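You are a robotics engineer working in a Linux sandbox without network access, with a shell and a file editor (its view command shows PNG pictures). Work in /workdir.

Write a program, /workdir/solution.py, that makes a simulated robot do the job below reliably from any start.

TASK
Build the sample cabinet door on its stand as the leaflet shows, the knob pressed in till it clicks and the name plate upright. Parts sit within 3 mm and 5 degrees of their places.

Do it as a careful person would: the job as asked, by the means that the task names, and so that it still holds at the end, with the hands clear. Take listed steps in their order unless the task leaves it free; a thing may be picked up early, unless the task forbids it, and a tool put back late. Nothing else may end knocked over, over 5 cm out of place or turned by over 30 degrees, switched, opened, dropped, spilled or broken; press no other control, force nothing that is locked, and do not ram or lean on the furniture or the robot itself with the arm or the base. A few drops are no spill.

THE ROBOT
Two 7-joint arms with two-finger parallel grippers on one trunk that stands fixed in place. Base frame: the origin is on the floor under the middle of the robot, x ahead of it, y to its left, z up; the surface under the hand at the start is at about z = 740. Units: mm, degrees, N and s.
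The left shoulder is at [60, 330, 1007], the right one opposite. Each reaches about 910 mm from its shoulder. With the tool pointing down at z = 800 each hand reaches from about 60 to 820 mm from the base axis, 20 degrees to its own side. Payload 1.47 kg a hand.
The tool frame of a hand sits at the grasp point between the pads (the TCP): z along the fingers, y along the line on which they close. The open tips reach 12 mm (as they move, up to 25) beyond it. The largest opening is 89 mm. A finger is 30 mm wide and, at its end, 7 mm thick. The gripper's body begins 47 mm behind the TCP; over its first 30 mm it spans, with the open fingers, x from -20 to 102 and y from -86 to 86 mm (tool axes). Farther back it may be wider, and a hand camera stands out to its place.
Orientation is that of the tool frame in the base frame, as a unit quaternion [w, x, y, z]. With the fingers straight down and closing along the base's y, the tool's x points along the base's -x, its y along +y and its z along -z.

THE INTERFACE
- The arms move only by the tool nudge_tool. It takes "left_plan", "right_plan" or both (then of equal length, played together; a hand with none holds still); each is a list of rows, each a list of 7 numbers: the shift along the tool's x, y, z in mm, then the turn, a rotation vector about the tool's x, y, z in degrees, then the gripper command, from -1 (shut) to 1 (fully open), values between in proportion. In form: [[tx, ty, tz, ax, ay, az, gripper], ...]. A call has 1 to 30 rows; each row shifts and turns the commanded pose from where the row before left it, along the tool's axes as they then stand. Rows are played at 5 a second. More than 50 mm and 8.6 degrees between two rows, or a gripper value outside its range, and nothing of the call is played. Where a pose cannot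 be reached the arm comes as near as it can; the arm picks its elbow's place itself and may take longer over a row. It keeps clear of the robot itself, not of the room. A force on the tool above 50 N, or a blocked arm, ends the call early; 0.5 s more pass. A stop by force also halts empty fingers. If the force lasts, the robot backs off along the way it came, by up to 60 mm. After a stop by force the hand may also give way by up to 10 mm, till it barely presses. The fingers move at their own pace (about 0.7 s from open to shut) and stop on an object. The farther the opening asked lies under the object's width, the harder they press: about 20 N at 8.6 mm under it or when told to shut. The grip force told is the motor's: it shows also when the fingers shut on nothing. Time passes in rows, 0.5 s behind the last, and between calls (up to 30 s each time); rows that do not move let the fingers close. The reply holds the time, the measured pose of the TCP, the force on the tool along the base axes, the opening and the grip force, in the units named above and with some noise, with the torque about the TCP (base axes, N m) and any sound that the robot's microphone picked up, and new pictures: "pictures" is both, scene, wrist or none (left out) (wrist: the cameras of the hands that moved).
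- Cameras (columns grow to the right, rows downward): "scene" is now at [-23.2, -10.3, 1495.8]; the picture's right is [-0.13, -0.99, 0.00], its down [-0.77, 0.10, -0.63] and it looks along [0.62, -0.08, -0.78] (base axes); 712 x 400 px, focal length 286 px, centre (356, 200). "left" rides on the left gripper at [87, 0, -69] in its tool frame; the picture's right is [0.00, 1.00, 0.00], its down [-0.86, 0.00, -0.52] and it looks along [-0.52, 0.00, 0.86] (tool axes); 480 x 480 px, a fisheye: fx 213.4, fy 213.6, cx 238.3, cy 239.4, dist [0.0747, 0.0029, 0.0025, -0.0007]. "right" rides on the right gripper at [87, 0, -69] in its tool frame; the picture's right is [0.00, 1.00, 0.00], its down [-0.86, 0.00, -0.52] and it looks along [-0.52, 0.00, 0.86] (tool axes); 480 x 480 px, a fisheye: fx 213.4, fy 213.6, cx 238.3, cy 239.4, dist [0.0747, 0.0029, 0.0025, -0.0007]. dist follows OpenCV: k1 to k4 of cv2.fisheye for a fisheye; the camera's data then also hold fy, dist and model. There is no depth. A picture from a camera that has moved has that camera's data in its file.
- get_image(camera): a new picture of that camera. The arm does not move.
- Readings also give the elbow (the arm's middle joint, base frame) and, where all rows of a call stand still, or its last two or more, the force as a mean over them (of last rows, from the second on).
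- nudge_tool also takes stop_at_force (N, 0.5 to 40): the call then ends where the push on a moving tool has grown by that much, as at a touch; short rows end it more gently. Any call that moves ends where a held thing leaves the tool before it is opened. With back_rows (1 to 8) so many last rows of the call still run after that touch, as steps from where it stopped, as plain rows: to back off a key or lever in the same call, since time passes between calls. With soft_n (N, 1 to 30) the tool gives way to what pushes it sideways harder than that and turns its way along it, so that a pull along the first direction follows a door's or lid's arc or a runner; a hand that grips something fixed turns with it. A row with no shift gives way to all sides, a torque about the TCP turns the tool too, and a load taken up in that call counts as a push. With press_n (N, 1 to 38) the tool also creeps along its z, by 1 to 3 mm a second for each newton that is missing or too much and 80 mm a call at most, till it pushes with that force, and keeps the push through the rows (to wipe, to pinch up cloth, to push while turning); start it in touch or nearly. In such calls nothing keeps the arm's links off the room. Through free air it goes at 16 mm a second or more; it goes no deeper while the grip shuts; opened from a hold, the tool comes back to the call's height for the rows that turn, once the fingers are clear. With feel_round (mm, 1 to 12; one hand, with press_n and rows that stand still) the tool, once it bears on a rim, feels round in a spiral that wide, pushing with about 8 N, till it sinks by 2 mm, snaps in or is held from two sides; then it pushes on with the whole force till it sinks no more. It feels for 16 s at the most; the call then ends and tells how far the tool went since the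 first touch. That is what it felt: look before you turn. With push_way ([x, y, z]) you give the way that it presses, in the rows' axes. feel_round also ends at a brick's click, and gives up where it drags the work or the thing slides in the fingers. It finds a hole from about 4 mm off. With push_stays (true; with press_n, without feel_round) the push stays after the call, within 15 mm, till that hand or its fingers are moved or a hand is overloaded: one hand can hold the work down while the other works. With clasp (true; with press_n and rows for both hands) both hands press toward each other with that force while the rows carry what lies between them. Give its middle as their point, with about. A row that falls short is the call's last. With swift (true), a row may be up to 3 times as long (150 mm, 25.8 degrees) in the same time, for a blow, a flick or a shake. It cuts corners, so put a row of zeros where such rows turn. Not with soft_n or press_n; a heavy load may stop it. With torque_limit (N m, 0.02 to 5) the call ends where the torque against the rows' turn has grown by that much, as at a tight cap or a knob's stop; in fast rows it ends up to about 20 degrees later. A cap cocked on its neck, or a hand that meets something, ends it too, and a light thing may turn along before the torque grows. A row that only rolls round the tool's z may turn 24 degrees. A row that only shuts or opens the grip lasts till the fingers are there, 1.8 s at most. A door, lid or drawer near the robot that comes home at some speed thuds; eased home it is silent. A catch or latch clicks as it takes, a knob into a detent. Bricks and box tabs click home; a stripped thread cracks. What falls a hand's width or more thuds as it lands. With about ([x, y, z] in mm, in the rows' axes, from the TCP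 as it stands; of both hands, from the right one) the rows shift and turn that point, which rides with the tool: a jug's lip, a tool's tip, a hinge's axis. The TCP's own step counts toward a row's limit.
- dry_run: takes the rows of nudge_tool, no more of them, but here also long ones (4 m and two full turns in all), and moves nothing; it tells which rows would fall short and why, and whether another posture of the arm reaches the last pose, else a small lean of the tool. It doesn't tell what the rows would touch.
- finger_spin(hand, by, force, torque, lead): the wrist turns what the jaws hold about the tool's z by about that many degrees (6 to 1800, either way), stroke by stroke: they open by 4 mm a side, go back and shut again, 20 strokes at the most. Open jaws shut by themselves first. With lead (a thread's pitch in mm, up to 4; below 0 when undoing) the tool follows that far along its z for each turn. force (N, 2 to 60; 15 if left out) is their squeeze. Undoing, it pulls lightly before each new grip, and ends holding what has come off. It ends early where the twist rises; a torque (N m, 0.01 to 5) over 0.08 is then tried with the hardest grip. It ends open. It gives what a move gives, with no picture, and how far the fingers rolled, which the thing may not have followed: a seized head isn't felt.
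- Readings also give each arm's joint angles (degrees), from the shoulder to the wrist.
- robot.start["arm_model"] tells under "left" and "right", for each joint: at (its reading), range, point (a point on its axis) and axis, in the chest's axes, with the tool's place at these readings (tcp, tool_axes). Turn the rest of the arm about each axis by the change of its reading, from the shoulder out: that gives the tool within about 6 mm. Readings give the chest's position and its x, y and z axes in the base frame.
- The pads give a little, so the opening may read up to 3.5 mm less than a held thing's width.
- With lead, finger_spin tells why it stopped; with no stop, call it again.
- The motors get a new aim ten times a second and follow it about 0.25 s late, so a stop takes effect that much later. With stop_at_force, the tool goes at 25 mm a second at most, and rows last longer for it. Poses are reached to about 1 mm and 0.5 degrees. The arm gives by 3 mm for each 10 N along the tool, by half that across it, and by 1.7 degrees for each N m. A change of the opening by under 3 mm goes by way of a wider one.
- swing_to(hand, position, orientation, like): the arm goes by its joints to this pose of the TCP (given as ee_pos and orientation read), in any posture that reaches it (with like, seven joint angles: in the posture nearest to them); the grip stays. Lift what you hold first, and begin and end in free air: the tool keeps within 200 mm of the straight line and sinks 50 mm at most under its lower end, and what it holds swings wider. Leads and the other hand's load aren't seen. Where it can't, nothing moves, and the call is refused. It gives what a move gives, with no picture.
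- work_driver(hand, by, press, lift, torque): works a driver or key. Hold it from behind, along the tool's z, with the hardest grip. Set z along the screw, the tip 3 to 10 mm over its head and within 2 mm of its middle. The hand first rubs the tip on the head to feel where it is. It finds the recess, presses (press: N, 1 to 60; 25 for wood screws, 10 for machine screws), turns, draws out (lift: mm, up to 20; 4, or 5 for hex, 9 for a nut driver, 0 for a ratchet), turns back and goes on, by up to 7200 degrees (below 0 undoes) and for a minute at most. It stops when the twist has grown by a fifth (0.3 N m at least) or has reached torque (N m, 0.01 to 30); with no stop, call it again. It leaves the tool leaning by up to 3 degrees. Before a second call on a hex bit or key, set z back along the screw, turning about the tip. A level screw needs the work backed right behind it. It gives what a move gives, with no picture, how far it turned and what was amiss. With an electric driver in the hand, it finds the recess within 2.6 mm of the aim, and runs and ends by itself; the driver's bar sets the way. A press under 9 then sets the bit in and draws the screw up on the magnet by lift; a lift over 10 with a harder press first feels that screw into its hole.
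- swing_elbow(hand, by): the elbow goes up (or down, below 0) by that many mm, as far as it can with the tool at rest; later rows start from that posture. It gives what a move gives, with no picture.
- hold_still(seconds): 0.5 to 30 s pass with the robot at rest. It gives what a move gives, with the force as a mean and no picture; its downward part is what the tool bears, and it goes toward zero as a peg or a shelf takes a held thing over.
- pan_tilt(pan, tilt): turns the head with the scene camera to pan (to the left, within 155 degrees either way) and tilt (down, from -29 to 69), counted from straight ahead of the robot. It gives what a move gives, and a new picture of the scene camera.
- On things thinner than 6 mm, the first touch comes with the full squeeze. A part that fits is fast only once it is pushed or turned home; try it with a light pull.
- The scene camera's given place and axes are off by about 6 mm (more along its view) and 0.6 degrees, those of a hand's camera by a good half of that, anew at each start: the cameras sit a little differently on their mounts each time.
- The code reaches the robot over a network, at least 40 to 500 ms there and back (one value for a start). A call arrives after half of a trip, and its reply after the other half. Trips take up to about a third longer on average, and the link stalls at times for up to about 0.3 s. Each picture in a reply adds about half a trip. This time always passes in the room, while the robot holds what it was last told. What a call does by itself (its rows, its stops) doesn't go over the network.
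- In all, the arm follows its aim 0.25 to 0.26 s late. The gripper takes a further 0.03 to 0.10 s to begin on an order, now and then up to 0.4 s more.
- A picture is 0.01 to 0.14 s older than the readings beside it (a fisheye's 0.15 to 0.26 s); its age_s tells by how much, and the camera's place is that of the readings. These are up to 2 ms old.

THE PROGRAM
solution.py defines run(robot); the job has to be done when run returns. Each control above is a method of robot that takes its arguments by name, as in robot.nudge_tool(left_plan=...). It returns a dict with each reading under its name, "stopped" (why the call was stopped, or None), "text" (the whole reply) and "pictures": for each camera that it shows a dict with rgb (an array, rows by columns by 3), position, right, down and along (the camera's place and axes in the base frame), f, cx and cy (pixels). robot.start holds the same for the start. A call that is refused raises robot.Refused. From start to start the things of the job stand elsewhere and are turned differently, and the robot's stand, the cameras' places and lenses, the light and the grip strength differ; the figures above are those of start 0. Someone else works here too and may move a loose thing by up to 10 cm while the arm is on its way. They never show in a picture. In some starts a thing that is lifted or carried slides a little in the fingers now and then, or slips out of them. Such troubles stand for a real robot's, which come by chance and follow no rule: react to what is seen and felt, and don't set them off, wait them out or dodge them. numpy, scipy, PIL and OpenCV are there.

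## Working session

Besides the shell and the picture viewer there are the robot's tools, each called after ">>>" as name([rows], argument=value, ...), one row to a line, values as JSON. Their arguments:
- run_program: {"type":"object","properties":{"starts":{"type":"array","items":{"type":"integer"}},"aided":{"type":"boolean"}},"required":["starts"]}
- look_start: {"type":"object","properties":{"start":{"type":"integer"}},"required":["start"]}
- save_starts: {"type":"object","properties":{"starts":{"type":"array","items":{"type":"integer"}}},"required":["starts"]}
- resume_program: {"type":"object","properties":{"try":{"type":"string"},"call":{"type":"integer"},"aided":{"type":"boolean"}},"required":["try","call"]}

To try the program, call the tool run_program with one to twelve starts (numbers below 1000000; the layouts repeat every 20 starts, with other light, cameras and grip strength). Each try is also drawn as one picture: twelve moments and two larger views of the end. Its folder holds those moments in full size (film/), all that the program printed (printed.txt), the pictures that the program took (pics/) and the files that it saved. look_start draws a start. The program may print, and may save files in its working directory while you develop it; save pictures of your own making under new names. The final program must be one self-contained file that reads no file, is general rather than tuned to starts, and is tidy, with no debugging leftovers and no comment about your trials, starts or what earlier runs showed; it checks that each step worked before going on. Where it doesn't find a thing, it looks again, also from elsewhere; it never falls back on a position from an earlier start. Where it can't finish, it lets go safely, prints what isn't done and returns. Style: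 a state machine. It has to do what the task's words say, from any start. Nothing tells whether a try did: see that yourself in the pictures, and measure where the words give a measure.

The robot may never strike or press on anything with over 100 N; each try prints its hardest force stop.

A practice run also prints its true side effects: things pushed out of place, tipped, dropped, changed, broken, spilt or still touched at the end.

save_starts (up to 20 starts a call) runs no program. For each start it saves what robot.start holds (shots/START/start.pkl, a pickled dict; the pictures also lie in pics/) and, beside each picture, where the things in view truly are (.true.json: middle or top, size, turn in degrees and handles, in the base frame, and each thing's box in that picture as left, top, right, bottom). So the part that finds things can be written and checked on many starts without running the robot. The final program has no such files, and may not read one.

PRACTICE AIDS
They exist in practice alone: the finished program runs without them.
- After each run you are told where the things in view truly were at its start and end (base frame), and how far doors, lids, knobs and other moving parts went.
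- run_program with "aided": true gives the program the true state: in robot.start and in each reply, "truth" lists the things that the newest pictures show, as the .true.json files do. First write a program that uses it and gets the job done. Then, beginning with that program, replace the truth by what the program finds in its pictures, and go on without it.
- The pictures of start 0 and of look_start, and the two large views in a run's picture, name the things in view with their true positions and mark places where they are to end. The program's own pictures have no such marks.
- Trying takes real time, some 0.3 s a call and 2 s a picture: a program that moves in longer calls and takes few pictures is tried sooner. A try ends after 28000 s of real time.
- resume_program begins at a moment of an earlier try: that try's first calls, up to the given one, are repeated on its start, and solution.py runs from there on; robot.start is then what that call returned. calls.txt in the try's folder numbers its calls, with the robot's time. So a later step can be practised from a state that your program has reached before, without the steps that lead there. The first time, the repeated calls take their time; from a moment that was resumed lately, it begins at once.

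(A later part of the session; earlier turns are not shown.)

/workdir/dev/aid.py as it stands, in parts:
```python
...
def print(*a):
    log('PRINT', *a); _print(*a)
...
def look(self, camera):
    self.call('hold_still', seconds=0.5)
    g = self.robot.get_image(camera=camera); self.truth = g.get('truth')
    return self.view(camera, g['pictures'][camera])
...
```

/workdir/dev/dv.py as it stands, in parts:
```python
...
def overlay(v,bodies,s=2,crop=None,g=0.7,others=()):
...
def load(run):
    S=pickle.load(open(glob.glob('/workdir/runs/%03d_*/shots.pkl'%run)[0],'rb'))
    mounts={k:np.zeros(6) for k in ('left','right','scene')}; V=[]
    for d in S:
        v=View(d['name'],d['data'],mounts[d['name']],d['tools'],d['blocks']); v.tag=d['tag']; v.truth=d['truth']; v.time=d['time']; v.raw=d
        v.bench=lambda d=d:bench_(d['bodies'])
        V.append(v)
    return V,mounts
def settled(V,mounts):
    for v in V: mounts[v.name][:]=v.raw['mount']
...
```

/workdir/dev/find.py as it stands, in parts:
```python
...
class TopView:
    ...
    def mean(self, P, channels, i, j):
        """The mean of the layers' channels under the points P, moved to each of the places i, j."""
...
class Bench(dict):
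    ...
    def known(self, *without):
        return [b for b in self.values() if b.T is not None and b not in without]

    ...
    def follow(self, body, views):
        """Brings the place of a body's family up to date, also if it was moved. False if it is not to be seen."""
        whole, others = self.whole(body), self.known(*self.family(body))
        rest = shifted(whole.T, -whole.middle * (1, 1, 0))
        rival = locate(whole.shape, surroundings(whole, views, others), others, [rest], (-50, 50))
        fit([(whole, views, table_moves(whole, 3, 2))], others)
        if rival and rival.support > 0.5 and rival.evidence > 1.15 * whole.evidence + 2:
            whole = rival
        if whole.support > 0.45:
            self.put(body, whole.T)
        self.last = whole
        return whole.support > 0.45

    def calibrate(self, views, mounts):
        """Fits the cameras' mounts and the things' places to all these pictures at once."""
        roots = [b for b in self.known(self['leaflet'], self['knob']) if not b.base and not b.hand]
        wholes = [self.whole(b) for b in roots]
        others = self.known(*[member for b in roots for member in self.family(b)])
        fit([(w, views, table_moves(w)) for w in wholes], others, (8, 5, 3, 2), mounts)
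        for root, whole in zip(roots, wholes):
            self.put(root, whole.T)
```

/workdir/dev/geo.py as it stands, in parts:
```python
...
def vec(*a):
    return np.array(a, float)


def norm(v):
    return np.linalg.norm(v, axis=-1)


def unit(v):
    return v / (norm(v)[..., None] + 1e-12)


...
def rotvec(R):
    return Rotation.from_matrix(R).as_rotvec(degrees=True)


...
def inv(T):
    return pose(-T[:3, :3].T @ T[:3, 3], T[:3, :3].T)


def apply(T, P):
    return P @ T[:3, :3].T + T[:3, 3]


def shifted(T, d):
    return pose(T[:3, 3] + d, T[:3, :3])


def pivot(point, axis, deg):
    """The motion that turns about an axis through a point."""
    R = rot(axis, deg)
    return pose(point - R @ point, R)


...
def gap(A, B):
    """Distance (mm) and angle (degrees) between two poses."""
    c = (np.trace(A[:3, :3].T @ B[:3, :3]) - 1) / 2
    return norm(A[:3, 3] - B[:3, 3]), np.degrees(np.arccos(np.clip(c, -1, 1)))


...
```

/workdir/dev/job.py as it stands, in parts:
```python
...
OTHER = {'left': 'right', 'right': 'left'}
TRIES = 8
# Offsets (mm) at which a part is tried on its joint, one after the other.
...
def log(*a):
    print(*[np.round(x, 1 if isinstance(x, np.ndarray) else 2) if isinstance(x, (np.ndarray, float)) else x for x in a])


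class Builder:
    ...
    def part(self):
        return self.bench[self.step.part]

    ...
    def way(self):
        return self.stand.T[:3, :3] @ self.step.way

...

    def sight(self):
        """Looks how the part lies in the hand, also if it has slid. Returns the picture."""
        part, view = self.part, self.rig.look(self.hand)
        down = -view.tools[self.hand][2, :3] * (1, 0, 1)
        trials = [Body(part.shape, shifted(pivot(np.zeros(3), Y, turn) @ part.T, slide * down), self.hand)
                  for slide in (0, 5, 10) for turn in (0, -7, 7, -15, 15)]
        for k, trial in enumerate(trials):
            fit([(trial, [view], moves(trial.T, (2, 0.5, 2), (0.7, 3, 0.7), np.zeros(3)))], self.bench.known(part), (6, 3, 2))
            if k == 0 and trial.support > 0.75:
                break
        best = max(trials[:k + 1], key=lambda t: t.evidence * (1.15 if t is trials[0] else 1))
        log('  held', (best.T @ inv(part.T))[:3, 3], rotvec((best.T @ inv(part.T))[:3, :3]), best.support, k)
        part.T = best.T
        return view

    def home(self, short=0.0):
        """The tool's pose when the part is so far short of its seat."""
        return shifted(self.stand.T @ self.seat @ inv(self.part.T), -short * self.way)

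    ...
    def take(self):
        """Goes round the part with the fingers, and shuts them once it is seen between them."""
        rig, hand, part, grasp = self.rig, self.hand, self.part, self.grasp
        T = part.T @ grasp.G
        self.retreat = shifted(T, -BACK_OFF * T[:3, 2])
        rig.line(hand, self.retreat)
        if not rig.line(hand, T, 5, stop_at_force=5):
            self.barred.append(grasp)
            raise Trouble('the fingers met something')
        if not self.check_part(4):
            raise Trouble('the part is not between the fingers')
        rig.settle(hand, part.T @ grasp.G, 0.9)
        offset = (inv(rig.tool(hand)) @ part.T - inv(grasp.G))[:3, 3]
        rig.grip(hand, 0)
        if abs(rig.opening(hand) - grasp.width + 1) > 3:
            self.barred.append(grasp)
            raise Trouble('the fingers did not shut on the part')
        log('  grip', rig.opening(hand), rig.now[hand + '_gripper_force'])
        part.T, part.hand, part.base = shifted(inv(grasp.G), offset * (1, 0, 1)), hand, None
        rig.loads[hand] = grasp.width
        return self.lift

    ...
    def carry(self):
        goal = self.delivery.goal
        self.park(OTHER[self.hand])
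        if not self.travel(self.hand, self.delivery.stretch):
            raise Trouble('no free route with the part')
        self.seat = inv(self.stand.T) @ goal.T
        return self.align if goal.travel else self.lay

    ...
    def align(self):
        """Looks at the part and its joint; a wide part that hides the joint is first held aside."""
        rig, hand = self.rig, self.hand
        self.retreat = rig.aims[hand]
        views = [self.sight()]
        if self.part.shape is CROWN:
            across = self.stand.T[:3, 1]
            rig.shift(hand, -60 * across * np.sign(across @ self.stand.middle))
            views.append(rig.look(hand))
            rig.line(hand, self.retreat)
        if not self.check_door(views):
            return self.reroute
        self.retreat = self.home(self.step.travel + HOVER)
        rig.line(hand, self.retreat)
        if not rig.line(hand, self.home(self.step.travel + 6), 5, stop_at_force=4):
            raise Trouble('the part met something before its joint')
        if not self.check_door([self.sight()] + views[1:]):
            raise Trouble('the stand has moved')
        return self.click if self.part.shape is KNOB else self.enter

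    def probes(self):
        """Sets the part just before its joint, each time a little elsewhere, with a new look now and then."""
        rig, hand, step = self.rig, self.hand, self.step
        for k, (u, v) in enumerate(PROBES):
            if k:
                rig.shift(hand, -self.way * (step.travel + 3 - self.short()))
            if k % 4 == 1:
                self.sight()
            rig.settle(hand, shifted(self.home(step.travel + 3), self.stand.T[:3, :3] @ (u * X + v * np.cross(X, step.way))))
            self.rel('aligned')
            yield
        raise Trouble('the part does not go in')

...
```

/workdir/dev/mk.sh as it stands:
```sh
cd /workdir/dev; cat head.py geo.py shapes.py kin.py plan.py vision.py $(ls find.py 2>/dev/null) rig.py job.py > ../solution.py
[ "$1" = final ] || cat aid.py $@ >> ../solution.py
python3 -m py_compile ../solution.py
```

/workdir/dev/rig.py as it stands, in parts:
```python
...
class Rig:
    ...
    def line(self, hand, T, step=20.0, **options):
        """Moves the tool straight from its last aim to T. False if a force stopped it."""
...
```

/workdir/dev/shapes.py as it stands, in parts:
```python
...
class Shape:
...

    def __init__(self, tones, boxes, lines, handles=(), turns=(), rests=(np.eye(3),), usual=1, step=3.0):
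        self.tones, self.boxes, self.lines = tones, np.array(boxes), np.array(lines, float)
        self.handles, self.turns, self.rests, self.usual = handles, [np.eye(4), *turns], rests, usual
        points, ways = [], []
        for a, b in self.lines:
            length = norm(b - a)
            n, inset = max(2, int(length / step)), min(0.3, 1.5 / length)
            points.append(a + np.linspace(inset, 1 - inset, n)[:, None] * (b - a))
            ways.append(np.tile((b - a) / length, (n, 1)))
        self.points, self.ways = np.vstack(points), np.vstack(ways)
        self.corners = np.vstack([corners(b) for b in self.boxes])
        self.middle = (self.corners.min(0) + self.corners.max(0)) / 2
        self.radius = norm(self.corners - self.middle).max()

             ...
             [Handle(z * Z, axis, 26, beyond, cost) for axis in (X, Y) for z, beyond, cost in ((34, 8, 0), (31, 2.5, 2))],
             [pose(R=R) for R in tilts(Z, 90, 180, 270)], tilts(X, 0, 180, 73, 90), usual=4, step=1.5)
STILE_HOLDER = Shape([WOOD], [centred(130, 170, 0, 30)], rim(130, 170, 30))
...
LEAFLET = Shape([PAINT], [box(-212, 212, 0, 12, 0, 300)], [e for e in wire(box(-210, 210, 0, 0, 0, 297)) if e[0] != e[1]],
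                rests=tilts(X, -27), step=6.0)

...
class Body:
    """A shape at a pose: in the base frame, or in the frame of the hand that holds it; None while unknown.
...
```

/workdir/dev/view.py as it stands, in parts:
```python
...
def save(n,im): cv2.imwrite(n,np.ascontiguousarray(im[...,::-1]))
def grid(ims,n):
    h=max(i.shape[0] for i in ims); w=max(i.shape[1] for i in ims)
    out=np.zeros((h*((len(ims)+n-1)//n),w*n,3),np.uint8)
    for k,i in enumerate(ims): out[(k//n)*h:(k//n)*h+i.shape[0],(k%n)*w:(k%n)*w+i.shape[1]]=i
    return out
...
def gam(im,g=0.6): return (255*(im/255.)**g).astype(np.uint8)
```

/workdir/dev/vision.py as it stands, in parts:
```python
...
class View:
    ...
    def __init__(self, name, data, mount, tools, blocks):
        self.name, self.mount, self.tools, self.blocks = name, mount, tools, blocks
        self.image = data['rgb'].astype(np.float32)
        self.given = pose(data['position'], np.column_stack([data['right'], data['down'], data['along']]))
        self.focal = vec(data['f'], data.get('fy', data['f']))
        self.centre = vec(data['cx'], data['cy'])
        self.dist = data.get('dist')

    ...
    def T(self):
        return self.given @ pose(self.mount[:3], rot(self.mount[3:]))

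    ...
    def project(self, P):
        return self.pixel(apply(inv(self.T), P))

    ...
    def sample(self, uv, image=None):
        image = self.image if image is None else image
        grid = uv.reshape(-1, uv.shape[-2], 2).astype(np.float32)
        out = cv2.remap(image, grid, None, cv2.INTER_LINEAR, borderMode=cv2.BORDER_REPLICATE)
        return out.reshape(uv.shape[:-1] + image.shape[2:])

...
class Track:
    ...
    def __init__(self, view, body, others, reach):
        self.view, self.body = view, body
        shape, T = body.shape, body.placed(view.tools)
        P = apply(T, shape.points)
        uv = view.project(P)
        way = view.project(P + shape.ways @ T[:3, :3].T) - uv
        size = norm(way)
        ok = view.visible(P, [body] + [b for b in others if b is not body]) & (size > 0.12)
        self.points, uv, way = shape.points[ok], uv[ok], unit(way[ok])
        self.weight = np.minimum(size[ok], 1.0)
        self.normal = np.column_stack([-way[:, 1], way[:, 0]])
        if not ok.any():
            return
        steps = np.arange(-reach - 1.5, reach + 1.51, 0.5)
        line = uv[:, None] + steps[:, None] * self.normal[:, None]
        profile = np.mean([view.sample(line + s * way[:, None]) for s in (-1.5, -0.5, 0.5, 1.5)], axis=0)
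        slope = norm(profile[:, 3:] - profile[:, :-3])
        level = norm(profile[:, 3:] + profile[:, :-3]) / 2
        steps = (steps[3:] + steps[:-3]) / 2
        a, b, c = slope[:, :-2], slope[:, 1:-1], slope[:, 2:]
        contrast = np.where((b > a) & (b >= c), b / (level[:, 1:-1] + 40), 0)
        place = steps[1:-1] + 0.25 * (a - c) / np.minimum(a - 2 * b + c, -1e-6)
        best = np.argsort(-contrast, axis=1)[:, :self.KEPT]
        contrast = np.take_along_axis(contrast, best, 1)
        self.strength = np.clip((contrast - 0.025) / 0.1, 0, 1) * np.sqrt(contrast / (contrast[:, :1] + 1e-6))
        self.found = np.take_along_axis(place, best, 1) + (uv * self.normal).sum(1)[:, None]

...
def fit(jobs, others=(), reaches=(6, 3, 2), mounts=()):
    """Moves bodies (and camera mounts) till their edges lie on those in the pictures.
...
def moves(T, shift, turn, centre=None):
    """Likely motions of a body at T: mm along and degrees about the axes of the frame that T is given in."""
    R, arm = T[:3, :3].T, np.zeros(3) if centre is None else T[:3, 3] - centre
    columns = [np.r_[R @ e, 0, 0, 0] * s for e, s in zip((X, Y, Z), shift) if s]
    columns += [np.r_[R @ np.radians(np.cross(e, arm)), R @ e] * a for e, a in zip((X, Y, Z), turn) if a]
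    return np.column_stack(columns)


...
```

```bash
cd /workdir/runs/019_start3; grep -v '^     #' log.txt | cut -c1-150 | awk '/== knob/{k++} k<2' | awk '/aligned|entered/{n++; if(n>6)next} /==/{n=0} {print}' | head -150
```

```text
survey True True True True True True True True True True True True [ 2.1 -0.2 -0.4 -0.   0.2  0.1] [ 2.2 -1.5 -5.2 -0.7  0.3 -0.2] [ 2.4  1.5  4.2 -0.
== plain stile left 19 5.24 lean [30. 30.] 0.0 22 t 108.8
  seen 1.27 0.15 0.69 136.47
  seen 0.33 0.26 0.71 132.76
  grip 19.2 27.6
  held [ 0.9 -0.1  0.1] [-0.   0.  -0.1] 0.62 14
  held [-1.5  0.2  1.4] [0.1 2.3 0.1] 0.72 14
  door [ 0.6 -0.4] 0.17 0.8 171.52
  held [ 0.3 -0.   0.3] [ 0.1 -0.   0. ] 0.72 14
  door [0.3 0.2] -0.01 0.82 194.88
   aligned [-0.  -0.7 25.9] [-0.6, 0.1, -0.6]
   entered [-0.2 -0.1 11.1] [0.2, 0.2, -0.5]
   on [-0.6 -0.1  0.8] [1.1, 0.4, -0.4]
   pressed [1.8 0.5 0.3] [-0.5, 1.4, 10.3]
   sits 1.55 0.25 0.75 37.03
== drilled stile right 19 7.29 lean [30. 30.] 0.0 22 t 196.2
  seen 1.59 0.33 0.74 113.88
  seen 0.65 0.14 0.7 142.36
  grip 19.0 28.1
  held [0.  0.4 0. ] [ 0.2 -0.2  0.3] 0.55 14
  held [-1.   0.1  0.9] [ 0.2  0.5 -0.1] 0.71 14
  door [-0.1  0.4] 0.2 0.77 292.0
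  held [-0.3  0.1  0.5] [ 0.1 -0.  -0.1] 0.7 14
  door [-0.1 -0.1] -0.07 0.8 312.6
   aligned [-0.7 -0.3 24.8] [0.0, -0.9, -1.1]
   entered [-0.6 -1.4 22.8] [-0.7, -0.5, -0.5]
  held [-0.3  0.3  0.7] [ 0.1  0.  -0. ] 0.71 14
   aligned [-0.1 -0.5 24.6] [0.4, -0.4, -1.0]
   entered [-0.1 -0.7 11.1] [0.0, 0.4, -0.5]
   on [-0.4 -0.2  1.7] [0.2, 0.2, -2.1]
   on [-0.  -0.1  1.4] [-1.2, 0.0, 3.8]
   pressed [-0.5  0.4  1.3] [-2.0, -0.1, 10.8]
   sits 1.95 0.25 0.87 37.07
== lower rail right 19 8.14 lean [15. 15.] 91.57 190 t 272.1
  seen 0.81 0.08 0.87 165.29
  seen 0.42 0.08 0.83 154.19
  grip 19.3 27.7
  held [ 0.3  0.6 -0.4] [ 0.  -0.6 -0.2] 0.77 0
  held [ 0.7  0.  -0.2] [-0.1  0.2  0.5] 0.72 14
  door [-0.3  0.1] -0.18 0.77 172.85
  held [-0.  -0.2 -0.1] [ 0.   0.  -0.1] 0.75 14
  door [0. 0.] 0.06 0.78 178.74
   aligned [  0.4  -0.4 193.1] [-0.4, -0.1, -0.6]
   entered [  0.7  -0.2 179.1] [1.0, -0.3, -0.3]
   on [ 1.1 -0.8 99.6] [-0.3, -1.0, -1.4]
   on [ 0.9 -0.2 90.7] [-0.6, 1.0, -0.6]
   sits 1.54 0.31 0.78 118.95
== panel right 6 1.21 lean [0.3 0.3] 0.0 161 t 335.2
  seen 0.31 0.15 0.83 313.73
  seen 0.41 0.24 0.77 346.92
  grip 6.1 27.0
  held [ 1.4  0.6 -2. ] [-0.4 -0.  -0.1] 0.62 14
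  held [ 3.1  0.2 -1.1] [-0.7  4.7  0.5] 0.67 14
  door [-0.2  0.2] 0.05 0.71 201.95
  held [-0.2 -0.1  0.4] [ 0.3  0.5 -0. ] 0.81 0
  door [ 0.4 -0.1] 0.06 0.71 261.07
   aligned [  0.8   0.3 163.3] [0.1, 0.8, 0.2]
   entered [  1.2   0.6 157.8] [-0.2, 0.3, -0.1]
  held [-0.7  0.1 -0.2] [ 0.2 -1.6 -0.2] 0.75 14
   aligned [  0.   -0.2 163.7] [-0.8, 0.5, -0.5]
   entered [  0.6  -1.  159.2] [-0.5, 0.1, 0.6]
   aligned [  0.7   0.1 163.6] [0.3, -0.2, -1.3]
   entered [  0.9  -1.1 159.3] [-0.1, -0.4, -0.2]
  held [-0.1  0.1  0.1] [-0.  -0.3 -0. ] 0.65 14
  held [ 0.7  0.  -1. ] [-0.   0.   0.1] 0.78 0
  held [-1.4 -0.3  3.4] [ 0.2 -0.2 -0.1] 0.67 14
  held [-0.8  0.3 -0.7] [ 0.4 -2.5 -0.5] 0.85 0
PRINT panel: the part does not go in
  held [ 0.1 -0.2 -1. ] [ 0.1 -1.   0.1] 0.74 14
  door [-0.2  0. ] 0.02 0.68 247.07
  held [-0.2  0.2 -0.6] [-0.1 -0.3 -0. ] 0.56 14
  door [0.1 0.2] -0.02 0.67 252.26
   on [ 1.1  0.4 71.2] [-0.1, -1.0, -0.4]
   on [ 1.  -0.3  2. ] [-1.1, 0.3, 3.9]
   on [ 0.7 -0.2  2. ] [-1.3, -0.1, 8.4]
   pressed [ 0.7 -0.1  2. ] [-1.4, -1.6, 9.8]
   sits 0.34 0.06 0.53 58.59
== upper rail right 19 1.2 lean [0.3 0.3] 0.0 38 t 518.4
  seen 0.41 0.01 0.85 96.77
  seen 0.28 0.05 0.8 105.36
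  grip 19.2 27.7
  held [0.4 0.6 0.3] [0.3 0.  0.2] 0.77 0
  held [0.5 0.1 0.5] [ 0.1  1.2 -0. ] 0.78 0
  door [-0.3 -0.2] -0.08 0.68 203.9
  held [ 0.8 -0.   0.2] [-0.2 -0.7 -0. ] 0.74 14
  door [ 0.2 -0.2] -0.04 0.66 212.44
   aligned [-0.2  0.1 41. ] [-0.9, -0.5, -0.5]
   entered [-0.3  0.4 28.9] [0.3, -0.5, -0.7]
   on [0.4 0.  0.8] [-0.3, -1.0, -0.4]
   pressed [-0.3  1.5  0.3] [-0.2, -3.1, 9.5]
   sits 2.13 0.69 0.74 86.74
== crown right 45 3.23 lean [0.3 0.3] 0.0 8 t 570.0
  seen 0.57 0.03 0.94 155.9
  seen 0.17 0.01 0.87 127.56
  grip 44.7 27.4
  held [-0.2  0.6  0.9] [-0.3 -0.5 -0.2] 0.94 0
  held [ 0.1  0.1 -0.8] [-0.2 -0.1  0. ] 0.94 0
  door [0.  0.3] 0.2 0.47 177.58
  held [ 0.1 -0.3  0.1] [ 0.  -0.1 -0.1] 0.95 0
  door [-0.  0.] 0.0 0.47 179.45
   aligned [ 0.5  0.  11.2] [0.2, -0.5, -1.4]
   entered [-0.5  0.4  0.1] [0.3, -0.7, -0.8]
   pressed [-1.1  1.3 -1.1] [-1.2, -1.1, 11.8]
   sits 0.76 0.3 0.91 156.36
== knob right 26 11.09 lean [30. 60.] 0.0 10 t 644.4
  seen 0.91 0.94 0.56 68.54
  seen 0.95 0.78 0.46 89.43
  grip 26.3 27.7
  held [-1.6 -0.   4.1] [ 0.  -8.1  0. ] 0.93 0
  held [ 3.4  0.  -2.8] [ 0.1 -0.7 -0.1] 0.87 0
  door [ 0.6 -0.8] -0.06 0.67 681.25
  held [-3.1 -0.   3.8] [ 0.2 -1.4 -0.2] 0.92 0
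  door [0.3 0.3] 0.01 0.72 671.43
   aligned [ -0.1 -12.    0.9] [0.0, 0.0, 0.0]
   pushed [-0.7  1.9 -1. ] [-2.0, -0.1, -0.1]
   pushed [-0.4  2.5 -0.6] [-2.8, 0.6, -1.3]
   pushed [-0.7  2.8 -0.7] [-2.9, 0.1, 0.1]
  held [-0.4 -0.   0.2] [-0.1  0.4  0. ] 0.95 0
   aligned [  0.7 -13.7  -0.7] [-0.3, -1.3, 0.0]
   pushed [ 0.4  2.7 -1.2] [-1.7, 0.2, -0.1]
   pushed [ 0.2  3.1 -1.4] [-2.6, 0.3, -1.3]
   pushed [-0.   3.2 -1.6] [-2.1, 0.5, 1.4]
   aligned [  0.6 -13.6   0.1] [0.6, -0.3, -0.2]
   pushed [0.6 2.4 1. ] [-1.0, 0.8, 0.1]
   pushed [0.1 3.1 0.9] [-3.2, 0.7, 0.6]
   pushed [0.2 3.2 0.7] [-3.5, 0.2, 0.7]
   aligned [  1.6 -13.6   0.6] [0.1, 0.6, -1.2]
   pushed [1.1 2.6 0.9] [-0.9, 0.6, -1.4]
   pushed [1.1 3.2 0.7] [-2.5, 0.8, 0.3]
   pushed [0.8 3.4 0.5] [-3.3, 0.1, -0.2]
   aligned [ -0.5 -13.    0.7] [0.0, -0.4, -1.4]
   pushed [-0.   2.5  0.9] [-1.1, -0.7, 0.4]
   pushed [-1.   3.   0.9] [-3.1, 0.1, -0.1]
   pushed [-1.   3.2  0.7] [-3.3, -0.4, 0.1]
  held [-0.1  0.  -0.4] [-0.   0.2 -0. ] 0.95 0
   aligned [ -0.6 -12.9  -0.1] [-0.4, 0.1, -0.9]
   pushed [-1.3  2.  -0.3] [-1.5, 0.7, -0.7]
   pushed [-1.8  3.1  0.5] [-4.1, 0.8, 1.6]
   pushed [-1.8  3.3  0.6] [-4.7, 0.1, 2.3]
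   pushed [-1.1  1.8 -1. ] [-1.5, 0.5, 0.0]
   pushed [-1.2  2.4 -0.9] [-2.0, 0.3, -0.5]
   pushed [-1.5  2.6 -0.9] [-3.7, 1.3, -0.2]
   pushed [-0.3  1.8 -0.3] [-1.0, 0.2, -0.1]
   pushed [-0.5  2.4 -0.6] [-2.3, 0.1, -0.5]
   pushed [-0.9  3.1 -0.8] [-4.6, 0.3, 0.3]
   pushed [2.2 2.2 0.1] [-2.5, 1.2, -0.4]
   pushed [2.2 2.7 0.3] [-1.9, 1.2, 0.2]
   pushed [1.8 3.  0.2] [-3.2, 0.1, -0.5]
  held [ 0.  -0.   0.5] [-0.1 -0.   0.1] 0.95 0
   pushed [0.5 2.6 1.3] [-1.3, 0.6, -0.2]
```

```bash
cd /workdir/dev; grep -n -A45 '== knob' ../runs/019_start3/log.txt | grep '#' | head -8; cat > sh.py <<'E'
from dv import *
run=int(sys.argv[1]); V,m=load(run); ims=[]; crop=int(os.environ.get('CROP',0)); s=float(os.environ.get('S',1))
for a in sys.argv[2:]:
    k,*names=a.split(':'); k=int(k); v=V[k]; settled(V,m); B=V[min(k+1,len(V)-1)].bench()
    bs=[b for n,b in B.items() if b.T is not None and any(x in n for x in names)]
    im=overlay(v,bs,s,crop or None,others=B.known()) if bs else overlay(v,[],s)
    cv2.putText(im,str(k),(4,16),0,0.5,(255,255,0)); ims.append(im)
save(grid(ims,int(os.environ.get('C',3))),'/workdir/v.png')
E
cat view.py | head -30
```

```text
198-     #60 right 671.0
200-     #61 right 676.5
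203-     #62 right 682.5
205-     #63 right 687.2
208-     #64 right 694.7
215-     #65 right 715.6
233-     #66 right 779.3
import numpy as np, pickle, cv2
def project(c,P):
    P=np.asarray(P,float); d=P-c['position']
    x,y,z=d@c['right'],d@c['down'],d@c['along']
    if 'dist' in c:
        r=np.hypot(x,y)+1e-9; th=np.arctan2(r,z); k=c['dist']; t2=th*th
        td=th*(1+t2*(k[0]+t2*(k[1]+t2*(k[2]+t2*k[3]))))
        return np.stack([c['cx']+c['f']*td*x/r,c['cy']+c['fy']*td*y/r],-1)
    return np.stack([c['cx']+c['f']*x/z,c['cy']+c['f']*y/z],-1)
def plane(c,o,u,v,w,h,s):
    U,V=np.meshgrid((np.arange(int(w*s))+.5)/s-w/2,(np.arange(int(h*s))+.5)/s-h/2)
    P=np.array(o,float)+U[...,None]*np.array(u,float)+V[...,None]*np.array(v,float)
    m=project(c,P).astype(np.float32)
    return cv2.remap(c['rgb'],m[...,0],m[...,1],cv2.INTER_CUBIC)
def save(n,im): cv2.imwrite(n,np.ascontiguousarray(im[...,::-1]))
def grid(ims,n):
    h=max(i.shape[0] for i in ims); w=max(i.shape[1] for i in ims)
    out=np.zeros((h*((len(ims)+n-1)//n),w*n,3),np.uint8)
    for k,i in enumerate(ims): out[(k//n)*h:(k//n)*h+i.shape[0],(k%n)*w:(k%n)*w+i.shape[1]]=i
    return out
def ticks(im,w,h,s,step=10):
    im=im.copy()
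    for u in np.arange(-(w//2//step)*step,w/2,step):
        x=int((u+w/2)*s); cv2.line(im,(x,0),(x,8),(255,255,0),1)
        if u%(2*step)==0: cv2.putText(im,str(int(u)),(x-10,20),0,0.35,(255,255,0),1)
    for v in np.arange(-(h//2//step)*step,h/2,step):
        y=int((v+h/2)*s); cv2.line(im,(0,y),(8,y),(255,255,0),1)
        if v%(2*step)==0: cv2.putText(im,str(int(v)),(10,y+4),0,0.35,(255,255,0),1)
    return im
def gam(im,g=0.6): return (255*(im/255.)**g).astype(np.uint8)
```

```bash
cd /workdir/dev; sed -i "s|save(grid(ims,int(os.environ.get('C',3))),'/workdir/v.png')|save('/workdir/v.png',grid(ims,int(os.environ.get('C',3))))|" sh.py; S=2 CROP=400 python3 sh.py 19 60:knob 61:knob 62:knob 63:knob 64:knob 65:knob
```

```text
(no output)
```

View /workdir/v.png

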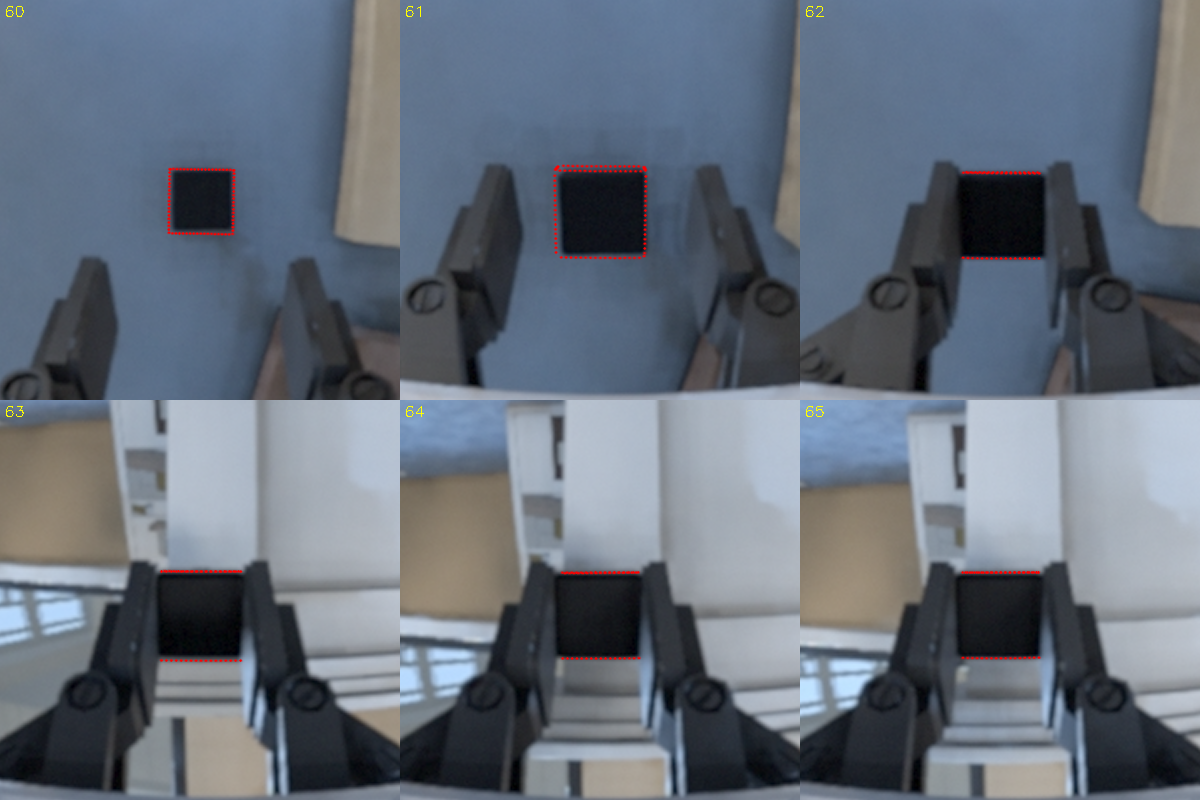

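```bash
cd /workdir/dev; grep -E '==|#|held' ../runs/019_start3/log.txt | awk '/==/{printf "\n%s %s: ",$2,$3} /#/{printf "%s ",$1} /held/{printf "h "}' | head -8; S=2 CROP=400 python3 sh.py 19 15:plain 16:plain 17:plain 34:panel 35:panel 36:panel
```

```text
#0 #1 #2 #3 #4 #5 #6 #7 #8 #9 #10 #11 #12 
plain stile: #13 #14 #15 h #16 h #17 h #18 
drilled stile: #19 #20 #21 h #22 h #23 h #24 h #25 
lower rail: #26 #27 #28 h #29 h #30 h #31 
panel right: #32 #33 #34 h #35 h #36 h #37 h #38 h #39 h #40 h #41 h #42 h #43 h #44 
upper rail: #45 #46 #47 h #48 h #49 h #50 
crown right: #51 #52 #53 h #54 h #55 #56 h #57 #58 #59 
knob right: #60 #61 #62 h #63 h #64 h #65 h #66 h #67 h #68 h #69 h #70 h #71 h #72 h #73 h #74 h #75 h #76 h #77 h #78 h #79 h #80 h #81 h #82 h #83 h #84 h #85 h #86 h #87 h #88 h #89 h #90 h #91 h #92 h #93 h #94 h #95 h #96 h #97 h #98 h #99 h #100 h #101 h #102 h #103 h #104 h #105 h #106 h #107 h #108 h #109 h #110 h #111 h #112 h #113 h #114 h #115 h #116 h #117 h #118 h #119 h 
```

View /workdir/v.png

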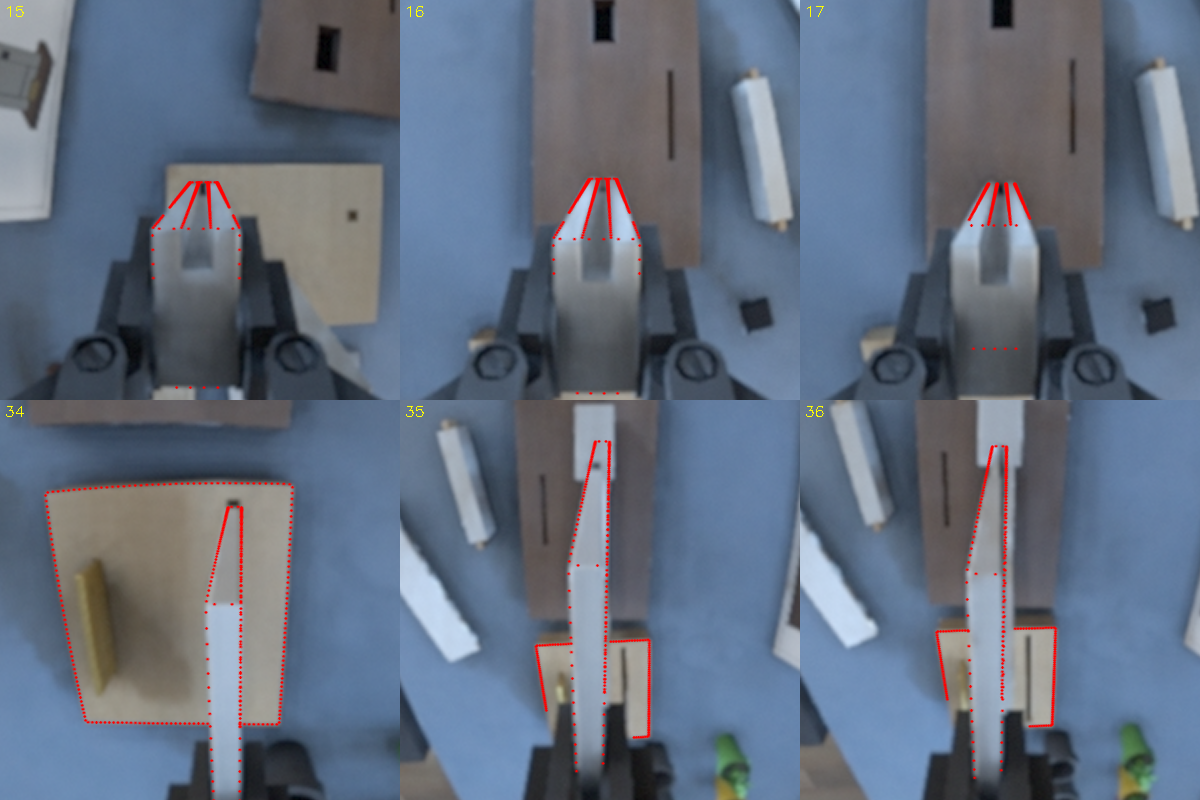

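```bash
cd /workdir/dev; cat > cmp.py <<'E'
from dv import *
run=int(sys.argv[1]); V,m=load(run); x0,x1,y0,y1=map(int,sys.argv[2].split(',')); s=float(os.environ.get('S',3)); ims=[]
for k in map(int,sys.argv[3:]):
    im=gam(np.clip(cv2.resize(V[k].image[y0:y1,x0:x1],None,fx=s,fy=s,interpolation=cv2.INTER_CUBIC),0,255),0.7)
    for y in range(0,im.shape[0],30): cv2.line(im,(0,y),(6,y),(255,255,0))
    cv2.putText(im,str(k),(10,16),0,0.5,(255,255,0)); ims.append(im)
save('/workdir/v.png',grid(ims,int(os.environ.get('C',20))))
E
python3 cmp.py 19 212,268,90,370 15 16 17 34 35 36 43
```

```text
(no output)
```

View /workdir/v.png

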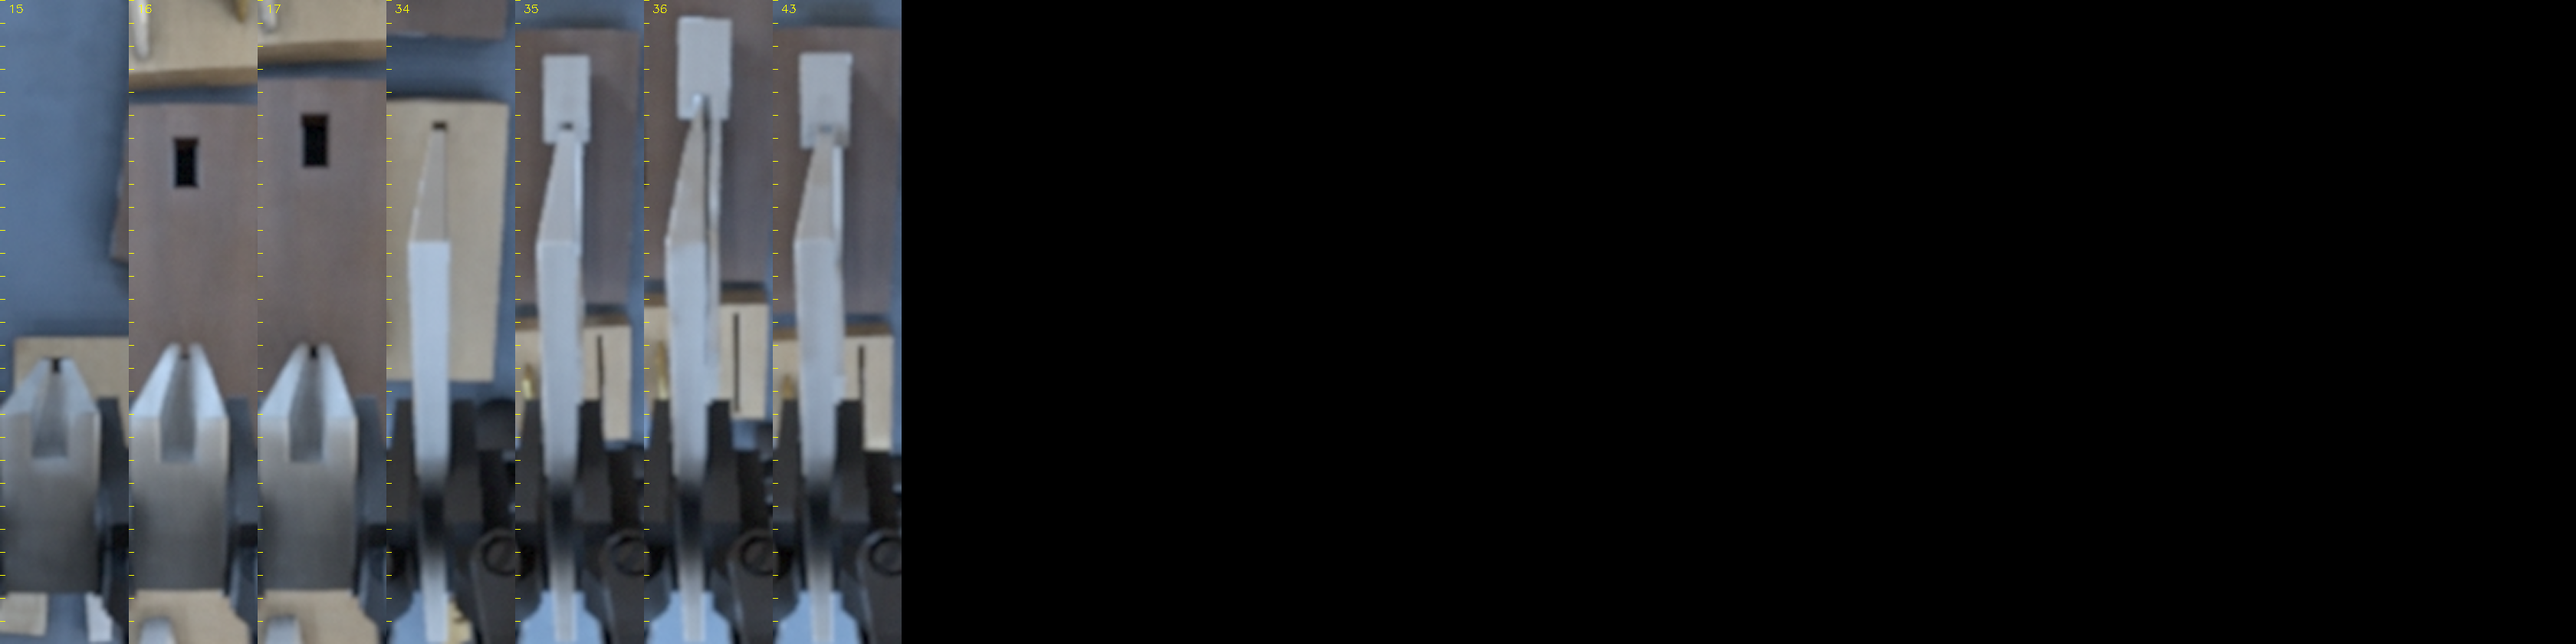

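```bash
cd /workdir/dev; sed -i "s/int(os.environ.get('C',20))/int(os.environ.get('C',len(ims)))/" cmp.py; cat > slip.py <<'E'
from dv import *
TN={'plain stile':'plain stile','drilled stile':'drilled stile','lower rail':'door rail','upper rail':'door rail','panel':'door panel','crown':'crown moulding','knob':'square knob','name plate':'name plate'}
for run in map(int,sys.argv[1:]):
  V,m=load(run); last=None; n=0
  for k,v in enumerate(V):
    B=v.bench(); h=[(x,b) for x,b in B.items() if b.hand]
    if not h: continue
    x,b=h[0]; T=v.tools[b.hand]; mid=apply(T@b.T,b.shape.middle)
    c=sorted([t for t in v.truth if t['name']==TN[x]],key=lambda t:norm(mid-t['centre']))
    if not c: continue
    n=n+1 if x==last else 0
    if n==0: print('\n',run,x,end=': ')
    if n<8: print('#%d'%k,apply(inv(T),vec(*c[0]['centre'])).round(1)[[0,2]],'t%.0f'%c[0]['tilt'],'est',apply(b.T,b.shape.middle).round(1)[[0,2]],end='; ')
    last=x
E
python3 slip.py 19; python3 -c "
from dv import *
V,m=load(19); print([t for t in V[16].truth if 'plain' in t['name']])"
```

```text
 19 plain stile: #15 [-40.9  84.1] t90 est [-41.2  83.7]; #16 [-38.6  87.3] t90 est [-40.3  83.8]; #17 [-38.6  87.3] t90 est [-38.4  86.8]; 
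 19 drilled stile: #21 [-41.1  83.5] t90 est [-40.4  83.7]; #22 [-42.4  87.6] t90 est [-40.7  83.6]; #23 [-42.   87.1] t90 est [-41.   84.9]; #24 [-42.3  87.1] t90 est [-41.4  85.3]; 
 19 lower rail: #28 [ 0.9 22.1] t1 est [-0.2 21.4]; #29 [ 0.4 21.3] t0 est [-0.1 21. ]; #30 [ 0.7 21.7] t0 est [ 0.6 20.8]; 
 19 panel: #34 [-0.5 63.8] t0 est [-0.9 64. ]; #35 [ 0.1 64. ] t0 est [ 0.4 62. ]; #36 [-0.4 63.9] t5 est [ 8.6 60.7]; #37 [ 0.3 62.9] t5 est [ 8.9 61. ]; #38 [ 0.4 63.5] t4 est [ 6.4 61.1]; #39 [-0.5 63.4] t3 est [ 6.  61.2]; #40 [ 0.3 63.4] t3 est [ 6.7 60.2]; #41 [-0.3 63.4] t3 est [ 5.  63.6]; 
 19 upper rail: #47 [ 0.7 21.7] t180 est [-0.3 21.8]; #48 [ 1.2 23.2] t180 est [ 0.1 22.1]; #49 [ 1.  23.3] t179 est [ 1.1 22.7]; 
 19 crown: #53 [-1.2 19.2] t0 est [-0.3 18.8]; #54 [-0.3 19.1] t1 est [-0.6 19.7]; #55 [-0.9 19. ] t1 est [-0.5 18.8]; #56 [-0.6 18.6] t0 est [-0.5 18.8]; 
 19 knob: #62 [-7.4 29.5] t0 est [-7.8 30.2]; #63 [-7.2 28.8] t90 est [-13.6  32.9]; #64 [-6.8 29.5] t81 est [-10.7  29.9]; #65 [-6.9 29.7] t80 est [-14.5  33.4]; #66 [-7.  28.5] t80 est [-14.7  33.7]; #67 [-7.1 28.8] t80 est [-14.6  33.4]; #68 [-7.6 29.3] t80 est [-14.6  33.9]; #69 [-7.6 29.6] t81 est [-14.9  33.7]; [{'name': 'plain stile', 'centre': [501.0, -59.0, 900.0], 'size': [38.0, 212.0, 19.0], 'yaw': -99.0, 'tilt': 90, 'foot_top_z': [793.0, 1007.0]}]
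```

```bash
cd /workdir/dev
S=1 python3 sh.py 19 54:stand:stile:rail:crown 55:stand:stile:rail:crown 49:stand:stile:rail
```

```text
(no output)
```

View /workdir/v.png

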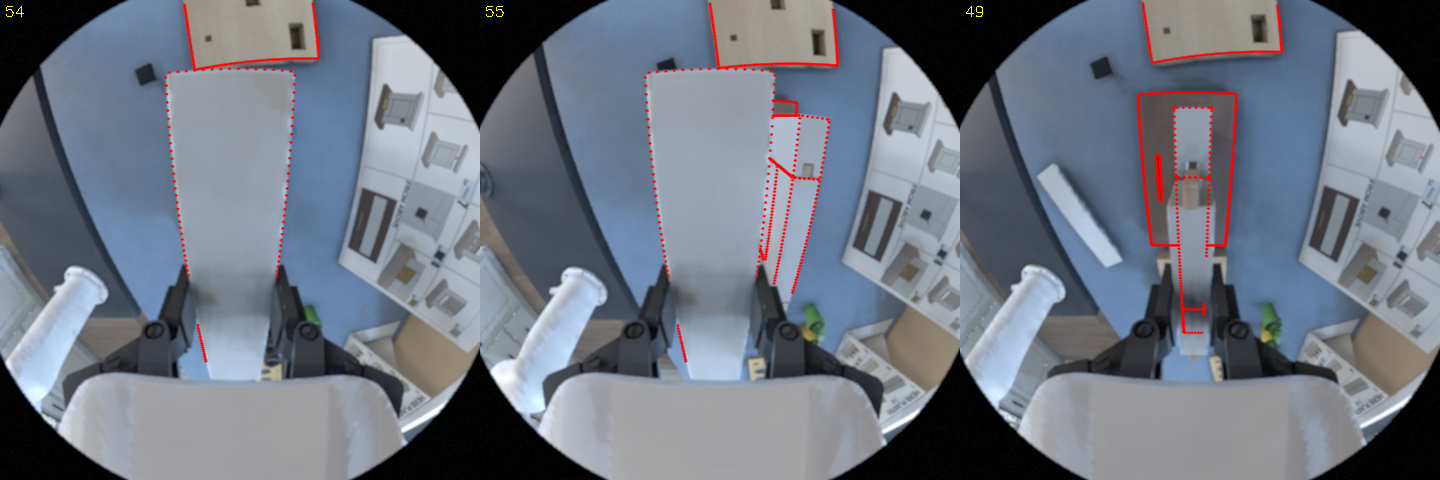

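```bash
cd /workdir/dev; cat > t8.py <<'E'
from dv import *
for run,ks in ((19,(58,59,60,61)),):
  V,m=load(run); settled(V,m)
  for k in ks:
    v=V[k]; b=V[k+1].bench()['knob']
    if b.hand: b=v.bench()['knob']
    u=np.arange(-20,20.01,0.1)
    o=[]
    for g in (1,2.2):
      for ax in (X,Y):
        P=apply(b.T,u[:,None]*ax+37*Z); p=(v.sample(v.project(P)[None])[0].mean(1))**g
        mid=np.median(p[180:220]); l=np.nonzero(p[:200]>(mid+p[30])/2)[0].max(); r=200+np.nonzero(p[200:]>(mid+p[370])/2)[0].min()
        o.append((u[l]+.05,u[r]-.05,u[r]-u[l]-.1))
    print(k,'dist %.0f'%norm(v.T[:3,3]-b.middle),np.array(o).round(1).tolist())
E
python3 t8.py
```

```text
58 dist 190 [[-12.0, 12.8, 24.8], [-10.7, 15.1, 25.8], [-12.5, 13.4, 25.9], [-11.3, 15.6, 26.9]]
59 dist 189 [[-11.4, 13.2, 24.6], [-13.4, 12.6, 26.0], [-12.0, 13.8, 25.8], [-14.2, 13.2, 27.4]]
60 dist 191 [[-12.0, 12.8, 24.8], [-12.0, 13.0, 25.0], [-12.5, 13.3, 25.8], [-12.6, 13.5, 26.1]]
61 dist 143 [[-12.0, 12.9, 24.9], [-11.3, 13.8, 25.1], [-12.3, 13.2, 25.5], [-11.6, 14.3, 25.9]]
```

```bash
cd /workdir/dev; python3 - <<'E'
s=open('vision.py').read()
s=s.replace('''        self.image = data['rgb'].astype(np.float32)
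''','''        self.image = data['rgb'].astype(np.float32)
        self.light = 255 * (self.image / 255) ** 2.2
''')
s=s.replace("view.sample(line + s * way[:, None]) for s","view.sample(line + s * way[:, None], view.light) for s")
s=s.replace("b / (level[:, 1:-1] + 40), 0)","0.45 * b / (level[:, 1:-1] + 10), 0)")
s=s.replace("self.weight = np.minimum(size[ok], 1.0)","self.weight = np.minimum(size[ok] * shape.spacing[ok] / 3, 1.0)")
open('vision.py','w').write(s)
s=open('shapes.py').read()
s=s.replace("rests=(np.eye(3),), usual=1, step=3.0):","rests=(np.eye(3),), usual=1):")
s=s.replace('''        points, ways = [], []
        for a, b in self.lines:
            length = norm(b - a)
            n, inset = max(2, int(length / step)), min(0.3, 1.5 / length)
            points.append(a + np.linspace(inset, 1 - inset, n)[:, None] * (b - a))
            ways.append(np.tile((b - a) / length, (n, 1)))
        self.points, self.ways = np.vstack(points), np.vstack(ways)
''','''        samples = []
        for a, b in self.lines:
            length = norm(b - a)
            n, inset = int(np.sqrt(length) * 3), min(0.3, 1.2 / length)
            points = a + np.linspace(inset, 1 - inset, n)[:, None] * (b - a)
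            samples.append(np.column_stack([points, np.tile(np.r_[unit(b - a), length / n], (n, 1))]))
        samples = np.vstack(samples)
        self.points, self.ways, self.spacing = samples[:, :3], samples[:, 3:6], samples[:, 6]
''')
s=s.replace(", step=1.5)",")").replace(", step=6.0)",")")
open('shapes.py','w').write(s)
s=open('find.py').read()
s=s.replace("whole.support > 0.45","whole.support > 0.33")
s=s.replace('''    def calibrate(''','''    def in_hand(self, part, anchor, views):
        """Fits a held part from where it was known to lie, or from farther off if it has plainly slid since."""
        others, down = self.known(part), -views[0].tools[part.hand][2, :3] * (1, 0, 1)
        stay = Body(part.shape, anchor, part.hand)
        fit([(stay, views, moves(anchor, (0.8, 0.4, 0.8), (0.5, 0.6, 0.5), np.zeros(3)))], others, (3, 2))
        best, most, log_ = stay, 1.04 * stay.found + 1, []
        for slide in (2, 7):
            for turn in (0, -5, 5, -11, 11) if part.shape.radius > 30 else (0,):
                trial = Body(part.shape, shifted(pivot(np.zeros(3), Y, turn) @ anchor, slide * down), part.hand)
                fit([(trial, views, moves(trial.T, (2, 0.4, 2), (0.5, 3 if part.shape.radius > 30 else 0.6, 0.5), np.zeros(3)))], others, (6, 3, 2))
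                distance, angle = gap(inv(anchor), inv(trial.T))
                worth = trial.found * min(1, stay.seen / max(trial.seen, 1)) - 0.3 * (distance + angle)
                if worth > most:
                    best, most = trial, worth
        D = best.T @ inv(anchor)
        log('  held', D[:3, 3], rotvec(D[:3, :3]), best.support, stay.found, best.found, 'SLID' * (best is not stay))
        part.T = best.T
        return best is not stay

    def calibrate(''').replace(", log_ = stay, 1.04 * stay.found + 1, []"," = stay, 1.04 * stay.found + 1")
open('find.py','w').write(s)
s=open('job.py').read()
a=s.index('    def sight('); b=s.index('    def home(')
s=s[:a]+'''    def sight(self):
        """Looks how the part lies in the hand, from that hand and from the head. Returns the hand's picture."""
        view = self.rig.look(self.hand)
        if self.bench.in_hand(self.part, self.anchor, [view, self.rig.look('scene')]):
            self.anchor = self.part.T
        return view

'''+s[b:]
s=s.replace('''        rig.loads[hand] = grasp.width
''','''        rig.loads[hand], self.anchor = grasp.width, part.T
''')
s=s.replace("-60 * across","-100 * across")
s=s.replace('''            if k % 4 == 1:
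                self.sight()
''','''            if k % 6 == 1:
                self.sight()
''')
s=s.replace("TRIES = 8","TRIES = 4")
open('job.py','w').write(s)
E
sh mk.sh && echo ok
```

```text
ok
```

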